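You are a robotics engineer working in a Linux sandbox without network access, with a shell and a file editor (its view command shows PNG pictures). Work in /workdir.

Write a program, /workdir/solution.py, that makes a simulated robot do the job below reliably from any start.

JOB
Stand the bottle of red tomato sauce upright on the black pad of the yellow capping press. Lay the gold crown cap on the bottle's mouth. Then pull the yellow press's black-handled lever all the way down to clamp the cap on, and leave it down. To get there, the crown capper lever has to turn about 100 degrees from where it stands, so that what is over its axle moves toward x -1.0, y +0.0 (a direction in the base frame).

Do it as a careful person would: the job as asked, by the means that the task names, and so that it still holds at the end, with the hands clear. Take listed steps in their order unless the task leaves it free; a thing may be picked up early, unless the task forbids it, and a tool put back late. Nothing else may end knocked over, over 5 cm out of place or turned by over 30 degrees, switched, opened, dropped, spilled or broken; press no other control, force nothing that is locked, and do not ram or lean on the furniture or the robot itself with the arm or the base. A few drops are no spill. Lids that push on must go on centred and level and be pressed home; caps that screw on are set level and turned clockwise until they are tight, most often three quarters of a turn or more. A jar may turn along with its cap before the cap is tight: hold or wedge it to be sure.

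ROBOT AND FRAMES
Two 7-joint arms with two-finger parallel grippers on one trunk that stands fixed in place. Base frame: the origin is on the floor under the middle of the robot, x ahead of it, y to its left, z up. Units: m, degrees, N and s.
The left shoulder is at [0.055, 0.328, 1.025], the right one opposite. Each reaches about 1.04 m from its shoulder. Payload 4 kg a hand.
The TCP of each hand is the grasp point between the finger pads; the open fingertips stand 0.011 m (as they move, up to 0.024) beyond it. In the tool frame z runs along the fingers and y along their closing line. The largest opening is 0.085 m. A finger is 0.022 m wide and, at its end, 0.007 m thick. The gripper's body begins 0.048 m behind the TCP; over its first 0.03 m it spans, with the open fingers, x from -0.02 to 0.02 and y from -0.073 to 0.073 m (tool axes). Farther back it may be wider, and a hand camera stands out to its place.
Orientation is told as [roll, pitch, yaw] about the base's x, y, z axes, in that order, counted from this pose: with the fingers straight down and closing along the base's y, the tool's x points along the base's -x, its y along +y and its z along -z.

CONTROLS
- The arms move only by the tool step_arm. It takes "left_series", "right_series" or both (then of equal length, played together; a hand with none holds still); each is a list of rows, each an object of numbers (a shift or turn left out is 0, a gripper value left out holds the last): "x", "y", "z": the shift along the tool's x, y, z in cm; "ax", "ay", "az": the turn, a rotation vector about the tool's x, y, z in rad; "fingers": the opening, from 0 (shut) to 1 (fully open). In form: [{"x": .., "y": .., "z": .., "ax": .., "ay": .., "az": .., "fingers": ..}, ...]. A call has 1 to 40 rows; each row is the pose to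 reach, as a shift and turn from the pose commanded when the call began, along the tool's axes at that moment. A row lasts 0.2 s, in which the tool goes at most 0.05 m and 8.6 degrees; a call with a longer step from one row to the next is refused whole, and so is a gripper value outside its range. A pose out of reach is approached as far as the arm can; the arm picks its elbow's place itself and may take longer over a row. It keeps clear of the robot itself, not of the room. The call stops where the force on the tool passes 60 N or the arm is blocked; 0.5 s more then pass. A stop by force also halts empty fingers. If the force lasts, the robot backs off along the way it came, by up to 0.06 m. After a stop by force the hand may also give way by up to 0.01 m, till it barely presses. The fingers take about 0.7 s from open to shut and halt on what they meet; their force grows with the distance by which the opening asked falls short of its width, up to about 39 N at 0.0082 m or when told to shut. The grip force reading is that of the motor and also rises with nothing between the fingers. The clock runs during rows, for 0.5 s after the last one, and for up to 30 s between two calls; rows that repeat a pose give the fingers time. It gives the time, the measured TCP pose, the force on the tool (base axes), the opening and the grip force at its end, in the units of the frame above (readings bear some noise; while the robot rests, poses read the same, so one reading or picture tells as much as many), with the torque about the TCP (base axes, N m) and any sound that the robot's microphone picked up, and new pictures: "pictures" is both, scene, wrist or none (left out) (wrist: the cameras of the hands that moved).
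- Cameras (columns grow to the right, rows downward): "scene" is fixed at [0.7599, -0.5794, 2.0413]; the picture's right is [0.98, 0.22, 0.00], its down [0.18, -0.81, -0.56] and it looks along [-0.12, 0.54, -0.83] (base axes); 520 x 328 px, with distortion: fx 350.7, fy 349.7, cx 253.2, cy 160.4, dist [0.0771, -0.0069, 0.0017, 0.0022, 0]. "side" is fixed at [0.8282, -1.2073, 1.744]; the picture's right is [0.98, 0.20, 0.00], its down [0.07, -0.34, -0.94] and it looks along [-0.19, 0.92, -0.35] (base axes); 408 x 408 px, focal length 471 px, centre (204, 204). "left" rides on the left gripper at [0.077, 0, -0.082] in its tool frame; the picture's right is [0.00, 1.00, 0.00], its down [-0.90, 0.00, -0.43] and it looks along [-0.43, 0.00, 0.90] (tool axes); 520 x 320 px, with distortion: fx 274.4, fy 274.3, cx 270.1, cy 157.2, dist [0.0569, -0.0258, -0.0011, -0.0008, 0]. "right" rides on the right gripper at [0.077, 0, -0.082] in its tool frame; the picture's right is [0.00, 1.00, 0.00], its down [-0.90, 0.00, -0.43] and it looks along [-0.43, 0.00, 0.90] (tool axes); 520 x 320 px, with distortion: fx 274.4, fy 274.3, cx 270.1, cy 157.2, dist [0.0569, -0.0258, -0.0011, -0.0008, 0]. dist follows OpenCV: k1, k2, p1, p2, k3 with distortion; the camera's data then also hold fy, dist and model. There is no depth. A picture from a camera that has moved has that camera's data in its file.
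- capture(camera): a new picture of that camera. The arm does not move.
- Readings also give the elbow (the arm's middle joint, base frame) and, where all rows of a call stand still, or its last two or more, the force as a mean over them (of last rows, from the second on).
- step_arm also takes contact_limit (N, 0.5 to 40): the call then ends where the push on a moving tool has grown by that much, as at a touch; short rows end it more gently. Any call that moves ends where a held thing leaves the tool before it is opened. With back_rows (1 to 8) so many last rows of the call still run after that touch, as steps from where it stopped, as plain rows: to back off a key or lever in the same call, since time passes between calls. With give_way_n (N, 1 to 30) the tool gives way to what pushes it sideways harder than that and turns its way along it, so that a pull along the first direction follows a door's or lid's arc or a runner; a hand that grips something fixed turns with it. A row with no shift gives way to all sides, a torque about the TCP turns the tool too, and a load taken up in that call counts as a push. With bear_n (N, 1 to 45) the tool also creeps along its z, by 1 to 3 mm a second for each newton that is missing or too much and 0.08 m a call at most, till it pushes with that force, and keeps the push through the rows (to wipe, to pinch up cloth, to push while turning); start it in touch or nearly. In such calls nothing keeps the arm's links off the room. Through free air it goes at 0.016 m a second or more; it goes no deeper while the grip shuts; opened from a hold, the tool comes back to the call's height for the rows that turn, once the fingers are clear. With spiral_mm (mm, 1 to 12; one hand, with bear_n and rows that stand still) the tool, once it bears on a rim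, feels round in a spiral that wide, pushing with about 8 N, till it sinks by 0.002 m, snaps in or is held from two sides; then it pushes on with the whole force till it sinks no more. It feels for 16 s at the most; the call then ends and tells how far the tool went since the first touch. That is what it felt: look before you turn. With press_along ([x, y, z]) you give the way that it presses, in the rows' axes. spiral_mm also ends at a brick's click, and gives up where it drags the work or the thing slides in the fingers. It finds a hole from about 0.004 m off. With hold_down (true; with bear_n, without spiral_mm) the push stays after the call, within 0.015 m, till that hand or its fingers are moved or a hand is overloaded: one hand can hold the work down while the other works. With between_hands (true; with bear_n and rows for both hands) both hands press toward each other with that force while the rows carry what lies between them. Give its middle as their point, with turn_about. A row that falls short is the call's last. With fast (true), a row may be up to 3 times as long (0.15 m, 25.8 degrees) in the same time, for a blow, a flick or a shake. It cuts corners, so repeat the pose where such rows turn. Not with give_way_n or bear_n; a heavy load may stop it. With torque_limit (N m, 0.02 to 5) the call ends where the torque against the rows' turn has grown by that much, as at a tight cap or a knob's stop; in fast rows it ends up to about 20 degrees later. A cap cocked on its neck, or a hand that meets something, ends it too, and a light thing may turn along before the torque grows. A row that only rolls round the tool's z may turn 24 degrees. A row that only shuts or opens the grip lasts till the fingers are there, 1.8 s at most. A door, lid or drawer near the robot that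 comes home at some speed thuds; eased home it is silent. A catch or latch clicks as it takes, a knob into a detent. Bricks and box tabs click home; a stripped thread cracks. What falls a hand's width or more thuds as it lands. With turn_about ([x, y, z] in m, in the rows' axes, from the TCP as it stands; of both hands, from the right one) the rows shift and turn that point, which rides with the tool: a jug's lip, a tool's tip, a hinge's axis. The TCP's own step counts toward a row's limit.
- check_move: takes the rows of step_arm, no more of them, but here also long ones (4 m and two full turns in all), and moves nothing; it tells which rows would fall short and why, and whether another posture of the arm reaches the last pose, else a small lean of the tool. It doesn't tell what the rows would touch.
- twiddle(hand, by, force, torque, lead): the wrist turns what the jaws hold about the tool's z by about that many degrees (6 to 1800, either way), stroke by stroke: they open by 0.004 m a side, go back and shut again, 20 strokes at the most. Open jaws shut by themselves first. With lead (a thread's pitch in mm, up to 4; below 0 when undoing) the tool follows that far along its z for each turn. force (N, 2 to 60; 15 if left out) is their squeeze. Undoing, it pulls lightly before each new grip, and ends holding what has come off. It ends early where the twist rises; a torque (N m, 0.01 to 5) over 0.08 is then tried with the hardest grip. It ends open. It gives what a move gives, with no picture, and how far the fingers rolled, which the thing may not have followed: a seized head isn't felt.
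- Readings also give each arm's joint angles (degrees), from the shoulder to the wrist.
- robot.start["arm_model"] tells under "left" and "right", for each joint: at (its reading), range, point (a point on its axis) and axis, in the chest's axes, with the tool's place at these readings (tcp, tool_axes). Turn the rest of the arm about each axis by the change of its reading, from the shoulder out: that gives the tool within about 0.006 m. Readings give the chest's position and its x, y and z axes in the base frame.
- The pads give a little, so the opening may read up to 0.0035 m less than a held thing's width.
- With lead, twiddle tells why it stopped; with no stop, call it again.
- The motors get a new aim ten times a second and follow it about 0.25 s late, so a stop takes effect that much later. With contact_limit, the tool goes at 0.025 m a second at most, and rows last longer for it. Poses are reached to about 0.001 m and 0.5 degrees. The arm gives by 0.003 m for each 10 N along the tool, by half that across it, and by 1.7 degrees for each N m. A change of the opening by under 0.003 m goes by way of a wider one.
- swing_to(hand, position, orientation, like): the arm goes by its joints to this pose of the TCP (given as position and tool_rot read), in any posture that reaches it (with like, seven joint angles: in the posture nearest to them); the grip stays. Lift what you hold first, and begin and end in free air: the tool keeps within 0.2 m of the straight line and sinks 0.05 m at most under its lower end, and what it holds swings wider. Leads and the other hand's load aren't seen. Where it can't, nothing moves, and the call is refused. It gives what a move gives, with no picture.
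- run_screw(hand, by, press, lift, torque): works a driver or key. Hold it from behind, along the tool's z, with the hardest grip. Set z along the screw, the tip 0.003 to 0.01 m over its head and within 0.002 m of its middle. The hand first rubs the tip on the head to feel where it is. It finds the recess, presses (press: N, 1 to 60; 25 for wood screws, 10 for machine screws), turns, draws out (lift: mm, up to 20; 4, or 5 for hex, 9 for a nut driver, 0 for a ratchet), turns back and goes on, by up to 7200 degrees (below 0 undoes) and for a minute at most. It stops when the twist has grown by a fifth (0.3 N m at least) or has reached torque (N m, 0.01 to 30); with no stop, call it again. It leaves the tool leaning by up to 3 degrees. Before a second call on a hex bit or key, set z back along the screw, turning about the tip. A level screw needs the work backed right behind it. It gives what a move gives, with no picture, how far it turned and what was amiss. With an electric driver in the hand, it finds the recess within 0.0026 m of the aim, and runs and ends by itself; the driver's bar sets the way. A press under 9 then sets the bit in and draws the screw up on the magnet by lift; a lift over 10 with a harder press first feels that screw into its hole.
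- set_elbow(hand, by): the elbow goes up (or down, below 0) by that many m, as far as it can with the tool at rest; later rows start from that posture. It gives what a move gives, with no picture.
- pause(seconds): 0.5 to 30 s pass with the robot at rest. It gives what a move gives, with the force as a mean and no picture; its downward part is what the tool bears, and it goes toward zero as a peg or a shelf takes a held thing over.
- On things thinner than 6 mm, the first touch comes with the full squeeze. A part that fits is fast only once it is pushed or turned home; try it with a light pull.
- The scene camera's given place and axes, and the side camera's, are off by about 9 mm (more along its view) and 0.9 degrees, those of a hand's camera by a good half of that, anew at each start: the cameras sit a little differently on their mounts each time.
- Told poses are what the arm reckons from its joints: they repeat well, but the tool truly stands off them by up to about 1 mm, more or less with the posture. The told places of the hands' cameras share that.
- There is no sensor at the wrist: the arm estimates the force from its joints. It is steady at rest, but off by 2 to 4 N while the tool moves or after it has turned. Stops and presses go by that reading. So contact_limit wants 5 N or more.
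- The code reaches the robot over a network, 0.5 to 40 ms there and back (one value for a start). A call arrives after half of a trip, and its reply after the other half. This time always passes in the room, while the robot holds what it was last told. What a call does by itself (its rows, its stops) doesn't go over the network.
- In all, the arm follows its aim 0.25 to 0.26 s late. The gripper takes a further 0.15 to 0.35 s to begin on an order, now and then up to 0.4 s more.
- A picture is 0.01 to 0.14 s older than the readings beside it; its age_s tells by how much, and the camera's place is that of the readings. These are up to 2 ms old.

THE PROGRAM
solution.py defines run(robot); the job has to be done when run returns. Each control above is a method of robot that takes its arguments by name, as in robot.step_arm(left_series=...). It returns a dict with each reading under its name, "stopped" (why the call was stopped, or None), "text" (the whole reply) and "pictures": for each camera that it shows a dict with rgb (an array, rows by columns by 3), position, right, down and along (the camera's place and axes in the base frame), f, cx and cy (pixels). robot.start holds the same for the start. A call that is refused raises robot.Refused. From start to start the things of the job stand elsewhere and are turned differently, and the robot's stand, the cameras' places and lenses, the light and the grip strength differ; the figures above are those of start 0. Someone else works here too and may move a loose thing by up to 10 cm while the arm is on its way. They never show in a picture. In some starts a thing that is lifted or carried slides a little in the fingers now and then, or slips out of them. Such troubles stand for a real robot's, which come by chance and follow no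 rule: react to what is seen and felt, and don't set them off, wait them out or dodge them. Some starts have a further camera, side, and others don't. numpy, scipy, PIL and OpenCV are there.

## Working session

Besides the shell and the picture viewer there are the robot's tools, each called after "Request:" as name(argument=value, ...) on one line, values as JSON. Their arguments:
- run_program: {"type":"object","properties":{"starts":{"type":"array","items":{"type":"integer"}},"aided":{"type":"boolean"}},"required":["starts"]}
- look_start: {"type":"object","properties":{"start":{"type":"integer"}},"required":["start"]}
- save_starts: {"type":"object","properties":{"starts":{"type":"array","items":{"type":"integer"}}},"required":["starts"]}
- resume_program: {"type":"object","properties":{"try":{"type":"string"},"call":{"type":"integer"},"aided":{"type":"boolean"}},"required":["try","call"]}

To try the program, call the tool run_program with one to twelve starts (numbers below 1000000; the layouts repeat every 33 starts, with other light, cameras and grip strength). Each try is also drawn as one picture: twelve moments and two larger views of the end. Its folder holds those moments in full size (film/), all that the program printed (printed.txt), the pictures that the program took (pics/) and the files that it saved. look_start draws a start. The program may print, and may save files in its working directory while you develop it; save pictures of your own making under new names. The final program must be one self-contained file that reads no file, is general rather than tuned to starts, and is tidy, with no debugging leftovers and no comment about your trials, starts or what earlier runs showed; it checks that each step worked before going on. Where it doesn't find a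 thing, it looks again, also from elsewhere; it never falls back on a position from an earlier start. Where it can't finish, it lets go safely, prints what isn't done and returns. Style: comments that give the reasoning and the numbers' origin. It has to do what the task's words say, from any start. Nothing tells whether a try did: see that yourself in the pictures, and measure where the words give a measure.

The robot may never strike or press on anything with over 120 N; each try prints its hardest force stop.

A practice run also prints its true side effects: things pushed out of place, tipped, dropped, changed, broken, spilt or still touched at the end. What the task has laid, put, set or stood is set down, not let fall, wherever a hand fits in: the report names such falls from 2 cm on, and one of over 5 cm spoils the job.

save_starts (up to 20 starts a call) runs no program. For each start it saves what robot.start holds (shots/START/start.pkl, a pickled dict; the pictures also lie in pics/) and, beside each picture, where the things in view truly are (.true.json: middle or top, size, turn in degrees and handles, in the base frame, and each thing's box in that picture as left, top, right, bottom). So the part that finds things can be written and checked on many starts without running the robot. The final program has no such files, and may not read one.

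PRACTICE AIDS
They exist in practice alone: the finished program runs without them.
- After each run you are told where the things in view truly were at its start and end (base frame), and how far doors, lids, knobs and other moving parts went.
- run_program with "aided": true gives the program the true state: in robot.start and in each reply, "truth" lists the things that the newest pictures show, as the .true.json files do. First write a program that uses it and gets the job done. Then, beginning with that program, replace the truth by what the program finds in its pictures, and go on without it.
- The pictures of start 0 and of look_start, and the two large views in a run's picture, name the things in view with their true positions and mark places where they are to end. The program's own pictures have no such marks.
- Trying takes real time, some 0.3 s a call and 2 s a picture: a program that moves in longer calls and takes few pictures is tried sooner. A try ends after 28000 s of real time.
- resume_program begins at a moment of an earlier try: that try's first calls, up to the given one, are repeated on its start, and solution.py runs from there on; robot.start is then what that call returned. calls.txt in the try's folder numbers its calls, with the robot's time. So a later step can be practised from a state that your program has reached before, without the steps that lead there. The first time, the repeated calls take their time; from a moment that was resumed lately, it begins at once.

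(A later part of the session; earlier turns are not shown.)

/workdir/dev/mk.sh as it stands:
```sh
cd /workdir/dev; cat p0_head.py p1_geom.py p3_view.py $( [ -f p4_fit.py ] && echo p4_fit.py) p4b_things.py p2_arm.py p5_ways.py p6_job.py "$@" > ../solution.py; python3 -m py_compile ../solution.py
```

Request:
run_program(starts=[3025,3008,3013,3009,3015,3023], aided=true)

```text
start 3025: the program ran to its end; ended at 317 s after 197 calls; force stops 0; side effects: none; picture: runs/067_start3025/film.png
truly, at the start (base frame, m): sauce bottle middle [0.632, -0.193, 0.97], turned 99.0 degrees; capper bottle stand top [0.736, 0.16, 0.87], turned -90.0 degrees; crown cap middle [0.934, 0.392, 0.863], turned 179.0 degrees; first sauce bottle mouth top [0.632, -0.193, 1.08], turned 99.0 degrees; crown capper lever middle [0.79, 0.116, 1.407], turned to 0.0 degrees (shut 0.0, open 105.0); brass weight middle [0.686, -0.3, 0.891], turned -90.0 degrees; brass weight middle [0.686, -0.37, 0.883], turned -90.0 degrees; brass weight middle [0.686, -0.425, 0.878], turned -90.0 degrees; crown capper ram middle [0.736, 0.16, 1.243], slid to 0.0 (shut 0.0, open 0.088); brass weight middle [0.686, -0.47, 0.874], turned -90.0 degrees; brass weight middle [0.686, -0.51, 0.871], turned -90.0 degrees
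truly, at the end (base frame, m): sauce bottle middle [0.735, 0.161, 0.98], turned 128.0 degrees; capper bottle stand top [0.736, 0.16, 0.87], turned -90.0 degrees; crown cap middle [-29.15, 38.05, -99.997], turned 117.0 degrees; first sauce bottle mouth top [0.735, 0.161, 1.09], turned 128.0 degrees; crown capper lever middle [0.599, 0.116, 1.247], turned to 103.2 degrees (shut 0.0, open 105.0); brass weight middle [0.686, -0.3, 0.891], turned -90.0 degrees; brass weight middle [0.686, -0.37, 0.883], turned -90.0 degrees; crown capper ram middle [0.736, 0.16, 1.156], slid to 0.0865 (shut 0.0, open 0.088); brass weight middle [0.686, -0.425, 0.878], turned -90.0 degrees; brass weight middle [0.686, -0.47, 0.874], turned -90.0 degrees; brass weight middle [0.686, -0.51, 0.871], turned -90.0 degrees
truly, parts that move: crown capper lever turns from 0 (shut) to 105 (open) degrees: 0 at the start, 0 to 103.3 on the way, 103.2 at the end; crown capper ram slides from 0 (shut) to 88 (open) mm: 0 at the start, 0 to 86.5 on the way, 86.5 at the end; bottle corker ram slides from 0 (shut) to 100 (open) mm: 0 at the start, 0 to 0 on the way, 0 at the end; bottle corker lever turns from 0 (shut) to 105 (open) degrees: 0 at the start, 0 to 0 on the way, 0 at the end; bottling bench cap drawer slides from 0 (shut) to 234 (open) mm: 0 at the start, 0 to 0 on the way, 0 at the end; bottling bench cork drawer slides from 0 (shut) to 234 (open) mm: 0 at the start, 0 to 0 on the way, 0 at the end; bottling bench label drawer slides from 0 (shut) to 234 (open) mm: 0 at the start, 0 to 0 on the way, 0 at the end; left balance pan slides from 0 (shut) to 20 (open) mm: 0 at the start, 0 to 0 on the way, 0 at the end
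calls 197 cpu 18

start 3008: the program ran to its end; ended at 257 s after 163 calls; force stops 0; side effects: none; picture: runs/067_start3008/film.png
truly, at the start (base frame, m): sauce bottle middle [0.761, -0.257, 0.97], turned 28.0 degrees; capper bottle stand top [0.786, 0.11, 0.87], turned -90.0 degrees; crown cap middle [0.893, 0.221, 0.863], turned -53.0 degrees; first sauce bottle mouth top [0.761, -0.257, 1.08], turned 28.0 degrees; crown capper lever middle [0.84, 0.066, 1.407], turned to 0.0 degrees (shut 0.0, open 105.0); brass weight middle [0.736, -0.35, 0.891], turned -90.0 degrees; brass weight middle [0.736, -0.42, 0.883], turned -90.0 degrees
truly, at the end (base frame, m): sauce bottle middle [0.786, 0.11, 0.98], turned 22.0 degrees; capper bottle stand top [0.786, 0.11, 0.87], turned -90.0 degrees; crown cap middle [-29.1, 38.0, -99.997], turned -87.0 degrees; first sauce bottle mouth top [0.786, 0.11, 1.09], turned 22.0 degrees; crown capper lever middle [0.649, 0.066, 1.247], turned to 103.2 degrees (shut 0.0, open 105.0); brass weight middle [0.736, -0.35, 0.891], turned -90.0 degrees; brass weight middle [0.736, -0.42, 0.883], turned -90.0 degrees
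truly, parts that move: crown capper lever turns from 0 (shut) to 105 (open) degrees: 0 at the start, 0 to 103.3 on the way, 103.2 at the end; crown capper ram slides from 0 (shut) to 88 (open) mm: 0 at the start, 0 to 86.5 on the way, 86.5 at the end; bottle corker ram slides from 0 (shut) to 100 (open) mm: 0 at the start, 0 to 0 on the way, 0 at the end; bottling bench cork drawer slides from 0 (shut) to 234 (open) mm: 0 at the start, 0 to 0 on the way, 0 at the end; bottling bench cap drawer slides from 0 (shut) to 234 (open) mm: 0 at the start, 0 to 0 on the way, 0 at the end; bottle corker lever turns from 0 (shut) to 105 (open) degrees: 0 at the start, 0 to 0 on the way, 0 at the end; bottling bench label drawer slides from 0 (shut) to 234 (open) mm: 0 at the start, 0 to 0 on the way, 0 at the end; left balance pan slides from 0 (shut) to 20 (open) mm: 0 at the start, 0 to 0 on the way, 0 at the end
   OTHER POSTURE #21 stand_bottle/search_bottle/search/look_at/begin_work/begin/swing/swing [ -53.   65. -107.   82.    8.   31.   99.] [ -3. -14.  20.  -0. -45.   6.  33.]
   OTHER POSTURE #152 press_lever/begin_work/begin/swing/swing [  77.    2.   -5.  117.  103.   83. -107.] [-12.   1. -13.  -0.   0.   1.   0.]
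   OTHER POSTURE #161 let_go/park/swing/swing [-10.   1. -35.  75.  24.  76. -87.] [14. -1. 14.  1. -0. -0.  0.]
calls 163 cpu 12

start 3013: the program ran to its end; ended at 319 s after 187 calls; force stops 0; side effects: none; picture: runs/067_start3013/film.png
truly, at the start (base frame, m): sauce bottle middle [0.898, -0.237, 0.97], turned -32.0 degrees; capper bottle stand top [0.736, 0.16, 0.87], turned -90.0 degrees; crown cap middle [0.642, 0.232, 0.863], turned -5.0 degrees; first sauce bottle mouth top [0.898, -0.237, 1.08], turned -32.0 degrees; crown capper lever middle [0.79, 0.116, 1.407], turned to 0.0 degrees (shut 0.0, open 105.0); brass weight middle [0.686, -0.3, 0.891], turned -90.0 degrees; brass weight middle [0.686, -0.37, 0.883], turned -90.0 degrees; brass weight middle [0.686, -0.425, 0.878], turned -90.0 degrees; crown capper ram middle [0.736, 0.16, 1.243], slid to 0.0 (shut 0.0, open 0.088); brass weight middle [0.686, -0.47, 0.874], turned -90.0 degrees; brass weight middle [0.686, -0.51, 0.871], turned -90.0 degrees
truly, at the end (base frame, m): sauce bottle middle [0.735, 0.158, 0.98], turned 27.0 degrees; capper bottle stand top [0.736, 0.16, 0.87], turned -90.0 degrees; crown cap middle [-29.15, 38.05, -99.997], turned -10.0 degrees; first sauce bottle mouth top [0.735, 0.158, 1.09], turned 27.0 degrees; crown capper lever middle [0.599, 0.116, 1.247], turned to 103.2 degrees (shut 0.0, open 105.0); brass weight middle [0.686, -0.3, 0.891], turned -90.0 degrees; brass weight middle [0.686, -0.37, 0.883], turned -90.0 degrees; crown capper ram middle [0.736, 0.16, 1.156], slid to 0.0865 (shut 0.0, open 0.088); brass weight middle [0.686, -0.425, 0.878], turned -90.0 degrees; brass weight middle [0.686, -0.47, 0.874],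 turned -90.0 degrees; brass weight middle [0.636, -0.55, 0.868], turned -90.0 degrees; brass weight middle [0.686, -0.51, 0.871], turned -90.0 degrees
truly, parts that move: crown capper lever turns from 0 (shut) to 105 (open) degrees: 0 at the start, 0 to 103.3 on the way, 103.2 at the end; crown capper ram slides from 0 (shut) to 88 (open) mm: 0 at the start, 0 to 86.5 on the way, 86.5 at the end; bottle corker ram slides from 0 (shut) to 100 (open) mm: 0 at the start, 0 to 0 on the way, 0 at the end; bottle corker lever turns from 0 (shut) to 105 (open) degrees: 0 at the start, 0 to 0 on the way, 0 at the end; bottling bench cap drawer slides from 0 (shut) to 234 (open) mm: 0 at the start, 0 to 0 on the way, 0 at the end; left balance pan slides from 0 (shut) to 20 (open) mm: 0 at the start, 0 to 0 on the way, 0 at the end; bottling bench label drawer slides from 0 (shut) to 234 (open) mm: 0 at the start, 0 to 0 on the way, 0 at the end; balance beam turns from 0 (shut) to 8 (open) degrees: 0 at the start, 0 to 0 on the way, 0 at the end
   REFUSED swing_to pull_lever/begin_work/begin/swing/swing it found no way there; nothing moved
   OTHER POSTURE #159 pull_lever/begin_work/begin/swing/swing [ -15.   60. -109.   49.  122.   42.  130.] [ -2.  -8.  21.  -0. -15. -10.  -7.]
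   REFUSED swing_to pull_lever/begin_work/begin/swing/swing it found no way there; nothing moved
   OTHER POSTURE #174 press_lever/begin_work/begin/swing/swing [ -21.   42. -105.   91.  132.   45.  141.] [ -4. -12.  13.  -0.   1. -13. -16.]
calls 187 cpu 12

start 3009: the program ran to its end; ended at 263 s after 170 calls; force stops 0; side effects: none; picture: runs/067_start3009/film.png
truly, at the start (base frame, m): sauce bottle middle [0.296, -0.565, 0.97], turned -39.0 degrees; capper bottle stand top [0.56, -0.686, 0.87], turned 180.0 degrees; crown cap middle [0.498, -0.556, 0.863], turned 174.0 degrees; first sauce bottle mouth top [0.296, -0.565, 1.08], turned -39.0 degrees; crown capper lever middle [0.516, -0.74, 1.407], turned to 0.0 degrees (shut 0.0, open 105.0); brass weight middle [0.1, -0.636, 0.891], turned 180.0 degrees; brass weight middle [0.03, -0.636, 0.883], turned -180.0 degrees; left balance pan middle [0.035, -0.886, 0.966], slid to 0.0 (shut 0.0, open 0.02); brass weight middle [-0.025, -0.636, 0.878], turned 180.0 degrees; balance beam middle [-0.09, -0.887, 0.934], turned to 0.0 degrees (shut 0.0, open 8.0); crown capper ram middle [0.56, -0.686, 1.243], slid to 0.0 (shut 0.0, open 0.088); bottling bench label drawer middle [-0.04, -0.661, 0.752], slid to 0.0 (shut 0.0, open 0.234); bottling bench cap drawer middle [0.4, -0.661, 0.752], slid to 0.0 (shut 0.0, open 0.234)
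truly, at the end (base frame, m): sauce bottle middle [0.561, -0.687, 0.98], turned -41.0 degrees; capper bottle stand top [0.56, -0.686, 0.87], turned 180.0 degrees; crown cap middle [38.45, 29.2, -99.997], turned 174.0 degrees; first sauce bottle mouth top [0.561, -0.687, 1.09], turned -41.0 degrees; crown capper lever middle [0.516, -0.549, 1.247], turned to 103.2 degrees (shut 0.0, open 105.0); brass weight middle [0.1, -0.636, 0.891], turned 180.0 degrees; brass weight middle [0.03, -0.636, 0.883], turned -180.0 degrees; left balance pan middle [0.035, -0.886, 0.966], slid to 0.0 (shut 0.0, open 0.02); brass weight middle [-0.025, -0.636, 0.878], turned 180.0 degrees; brass weight middle [-0.07, -0.636, 0.874], turned 180.0 degrees; balance beam middle [-0.09, -0.887, 0.934], turned to 0.0 degrees (shut 0.0, open 8.0); crown capper ram middle [0.56, -0.686, 1.156], slid to 0.0865 (shut 0.0, open 0.088); bottling bench label drawer middle [-0.04, -0.661, 0.752], slid to 0.0 (shut 0.0, open 0.234); bottling bench cap drawer middle [0.4, -0.661, 0.752], slid to 0.0 (shut 0.0, open 0.234)
truly, parts that move: crown capper lever turns from 0 (shut) to 105 (open) degrees: 0 at the start, 0 to 103.3 on the way, 103.2 at the end; left balance pan slides from 0 (shut) to 20 (open) mm: 0 at the start, 0 to 0 on the way, 0 at the end; balance beam turns from 0 (shut) to 8 (open) degrees: 0 at the start, 0 to 0 on the way, 0 at the end; crown capper ram slides from 0 (shut) to 88 (open) mm: 0 at the start, 0 to 86.5 on the way, 86.5 at the end; bottling bench label drawer slides from 0 (shut) to 234 (open) mm: 0 at the start, 0 to 0 on the way, 0 at the end; bottling bench cap drawer slides from 0 (shut) to 234 (open) mm: 0 at the start, 0 to 0 on the way, 0 at the end; bottle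 corker ram slides from 0 (shut) to 100 (open) mm: 0 at the start, 0 to 0 on the way, 0 at the end; bottle corker lever turns from 0 (shut) to 105 (open) degrees: 0 at the start, 0 to 0 on the way, 0 at the end
   REFUSED swing_to stand_bottle/begin_work/begin/swing/swing it found no way there; nothing moved
   REFUSED swing_to pull_lever/begin_work/begin/swing/swing it found no way there; nothing moved
   REFUSED swing_to pull_lever/begin_work/begin/swing/swing it found no way there; nothing moved
calls 170 cpu 12

start 3015: the program ran to its end; ended at 258 s after 157 calls; force stops 0; side effects: none; picture: runs/067_start3015/film.png
truly, at the start (base frame, m): sauce bottle middle [0.859, -0.227, 0.97], turned -155.0 degrees; capper bottle stand top [0.846, -0.054, 0.87], turned -135.0 degrees; crown cap middle [0.876, 0.059, 0.863], turned 44.0 degrees; first sauce bottle mouth top [0.859, -0.227, 1.08], turned -155.0 degrees; crown capper lever middle [0.852, -0.123, 1.407], turned to 0.0 degrees (shut 0.0, open 105.0); brass weight middle [0.436, -0.393, 0.883], turned -135.0 degrees; brass weight middle [0.485, -0.344, 0.891], turned -135.0 degrees; brass weight middle [0.397, -0.432, 0.878], turned -135.0 degrees; brass weight middle [0.365, -0.464, 0.874], turned -135.0 degrees; brass weight middle [0.337, -0.492, 0.871], turned -135.0 degrees; brass weight middle [0.273, -0.485, 0.868], turned -135.0 degrees; left balance pan middle [0.616, -0.566, 0.966], slid to 0.0 (shut 0.0, open 0.02); soap block middle [0.223, -0.591, 0.879], turned -55.0 degrees; bottling bench label drawer middle [0.404, -0.46, 0.752], slid to 0.0 (shut 0.0, open 0.234); balance beam middle [0.528, -0.655, 0.934], turned to 0.0 degrees (shut 0.0, open 8.0);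 right balance pan middle [0.439, -0.743, 0.966], slid to 0.0 (shut 0.0, open 0.02)
truly, at the end (base frame, m): sauce bottle middle [0.845, -0.053, 0.98], turned -155.0 degrees; capper bottle stand top [0.846, -0.054, 0.87], turned -135.0 degrees; crown cap middle [6.505, 47.871, -99.997], turned 39.0 degrees; first sauce bottle mouth top [0.845, -0.053, 1.09], turned -155.0 degrees; crown capper lever middle [0.718, 0.012, 1.247], turned to 103.2 degrees (shut 0.0, open 105.0); brass weight middle [0.436, -0.393, 0.883], turned -135.0 degrees; brass weight middle [0.485, -0.344, 0.891], turned -135.0 degrees; brass weight middle [0.397, -0.432, 0.878], turned -135.0 degrees; brass weight middle [0.365, -0.464, 0.874], turned -135.0 degrees; brass weight middle [0.337, -0.492, 0.871], turned -135.0 degrees; brass weight middle [0.273, -0.485, 0.868], turned -135.0 degrees; left balance pan middle [0.616, -0.566, 0.966], slid to 0.0 (shut 0.0, open 0.02); soap block middle [0.223, -0.591, 0.879], turned -55.0 degrees; bottling bench label drawer middle [0.404, -0.46, 0.752], slid to 0.0 (shut 0.0, open 0.234); balance beam middle [0.528, -0.655, 0.934], turned to 0.0 degrees (shut 0.0, open 8.0); right balance pan middle [0.439, -0.743, 0.966], slid to 0.0 (shut 0.0, open 0.02)
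truly, parts that move: crown capper lever turns from 0 (shut) to 105 (open) degrees: 0 at the start, 0 to 103.3 on the way, 103.2 at the end; left balance pan slides from 0 (shut) to 20 (open) mm: 0 at the start, 0 to 0 on the way, 0 at the end; bottling bench label drawer slides from 0 (shut) to 234 (open) mm: 0 at the start, 0 to 0 on the way, 0 at the end; balance beam turns from 0 (shut) to 8 (open) degrees: 0 at the start, 0 to 0 on the way, 0 at the end; right balance pan slides from 0 (shut) to 20 (open) mm: 0 at the start, 0 to 0 on the way, 0 at the end; crown capper ram slides from 0 (shut) to 88 (open) mm: 0 at the start, 0 to 86.5 on the way, 86.5 at the end; bottle corker ram slides from 0 (shut) to 100 (open) mm: 0 at the start, 0 to 0 on the way, 0 at the end; bottle corker lever turns from 0 (shut) to 105 (open) degrees: 0 at the start, 0 to 0 on the way, 0 at the end
   OTHER POSTURE #16 find_press/cal/calibrate/begin/swing/swing [ 80.  68. 127.  71. -65.  82. -78.] [  5.  -8. -14.  -0.  15. -10.  -6.]
   OTHER POSTURE #46 stand_bottle/begin_work/begin/swing/swing [ 75.  70. 147.  57. 110. -63.  21.] [  6.  -5. -13.   0.  17.   9.  -4.]
calls 157 cpu 10

start 3023: the program ran to its end; ended at 235 s after 144 calls; force stops 0; side effects: none; picture: runs/067_start3023/film.png
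truly, at the start (base frame, m): sauce bottle middle [0.661, 0.313, 0.97], turned -50.0 degrees; capper bottle stand top [0.686, 0.56, 0.87], turned -90.0 degrees; crown cap middle [0.659, 0.7, 0.863], turned -86.0 degrees; first sauce bottle mouth top [0.661, 0.313, 1.08], turned -50.0 degrees; crown capper lever middle [0.74, 0.516, 1.407], turned to 0.0 degrees (shut 0.0, open 105.0); soap block middle [0.626, -0.26, 0.879], turned -10.0 degrees; crown capper ram middle [0.686, 0.56, 1.243], slid to 0.0 (shut 0.0, open 0.088); wine tap middle [0.679, -0.6, 1.118], turned to 0.0 degrees (shut 0.0, open 90.0); brass weight middle [0.636, 0.1, 0.891], turned -90.0 degrees
truly, at the end (base frame, m): sauce bottle middle [0.686, 0.56, 0.98], turned -36.0 degrees; capper bottle stand top [0.686, 0.56, 0.87], turned -90.0 degrees; crown cap middle [-29.2, 38.45, -99.997], turned -86.0 degrees; first sauce bottle mouth top [0.686, 0.56, 1.09], turned -36.0 degrees; crown capper lever middle [0.549, 0.516, 1.247], turned to 103.2 degrees (shut 0.0, open 105.0); soap block middle [0.626, -0.26, 0.879], turned -10.0 degrees; crown capper ram middle [0.686, 0.56, 1.156], slid to 0.0865 (shut 0.0, open 0.088); wine tap middle [0.679, -0.6, 1.118], turned to 0.0 degrees (shut 0.0, open 90.0); brass weight middle [0.636, 0.1, 0.891], turned -90.0 degrees
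truly, parts that move: crown capper lever turns from 0 (shut) to 105 (open) degrees: 0 at the start, 0 to 103.3 on the way, 103.2 at the end; crown capper ram slides from 0 (shut) to 88 (open) mm: 0 at the start, 0 to 86.5 on the way, 86.5 at the end; wine tap turns from 0 (shut) to 90 (open) degrees: 0 at the start, 0 to 0 on the way, 0 at the end; bottle corker ram slides from 0 (shut) to 100 (open) mm: 0 at the start, 0 to 0 on the way, 0 at the end; bottling bench cap drawer slides from 0 (shut) to 234 (open) mm: 0 at the start, 0 to 0 on the way, 0 at the end; bottle corker lever turns from 0 (shut) to 105 (open) degrees: 0 at the start, 0 to 0 on the way, 0 at the end; bottling bench cork drawer slides from 0 (shut) to 234 (open) mm: 0 at the start, 0 to 0 on the way, 0 at the end; left balance pan slides from 0 (shut) to 20 (open) mm: 0 at the start, 0 to 0 on the way, 0 at the end
   OTHER POSTURE #132 press_lever/begin_work/begin/swing/swing [-26. -40.  27. 103. 109. -69. -81.] [-23.   7.  -2.  -0. -12. -20.   4.]
calls 144 cpu 11
```

```bash
cd /workdir/dev; sh mk.sh; cmp ../solution.py old/clean_v12.py && echo clean_v12; cd ../runs; for d in 067_start*; do echo "$d carries $(grep -c ' carry_bottle ' $d/detail.txt) capfail $(grep -c 'carry_cap False' $d/detail.txt) right $(grep -c right_cap $d/detail.txt)"; grep -B1 confirm_cap $d/detail.txt | cut -c1-130; done; cd ..; awk 'length>115' solution.py | wc -l; grep -nE "truth|pickle|open\(|imwrite|print\(|start [0-9]|trial" solution.py
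```

```text
clean_v12
067_start3008 carries 2 capfail 0 right 0
       fit_cap 0.58 [  0.   -0.7 230.4] 
#137 t=195 confirm_cap True [  0.   -0.7 230. ] true [  0.   0. 230.] tilt 0 err [ 0.  -0.7  0. ] az 30 (0.6s)
067_start3009 carries 2 capfail 0 right 0
       fit_cap 0.65 [  0.2   0.3 230.7] 
#140 t=194 confirm_cap True [  0.2   0.3 230. ] true [  1.   1. 230.] tilt 0 err [-0.8 -0.7  0. ] az 45 (0.5s)
067_start3013 carries 1 capfail 0 right 1
       fit_cap 0.52 [ -4.1  -2.4 230.7] 
#139 t=222 confirm_cap True [ -4.1  -2.4 230. ] true [ -1.  -2. 230.] tilt 0 err [-3.1 -0.4  0. ] az 30 (0.6s)
--
       fit_cap 0.57 [  2.8   0.1 230.3] 
#154 t=243 confirm_cap True [  2.8   0.1 230. ] true [  4.   0. 230.] tilt 0 err [-1.2  0.1  0. ] az 45 (0.6s)
067_start3015 carries 1 capfail 0 right 0
       fit_cap 0.70 [ -0.7  -1.  231.5] 
#107 t=153 confirm_cap True [ -0.7  -1.  230. ] true [ -1.  -0. 230.] tilt 0 err [ 0.7 -1.   0. ] az 74 (0.5s)
067_start3023 carries 1 capfail 0 right 0
       fit_cap 0.67 [ -0.9  -1.2 230.6] 
#114 t=168 confirm_cap True [ -0.9  -1.2 230. ] true [  0.   0. 230.] tilt 0 err [-0.9 -1.2  0. ] az 31 (0.5s)
067_start3025 carries 2 capfail 0 right 0
       fit_cap 0.56 [  0.8   0.2 230.5] 
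#165 t=245 confirm_cap True [  0.8   0.2 230. ] true [  1.   0. 230.] tilt 0 err [-0.2  0.2  0. ] az -30 (0.6s)
0
1906:        print(f"Not done: {'; '.join(steps[job.done:])} ({trouble}).")
```

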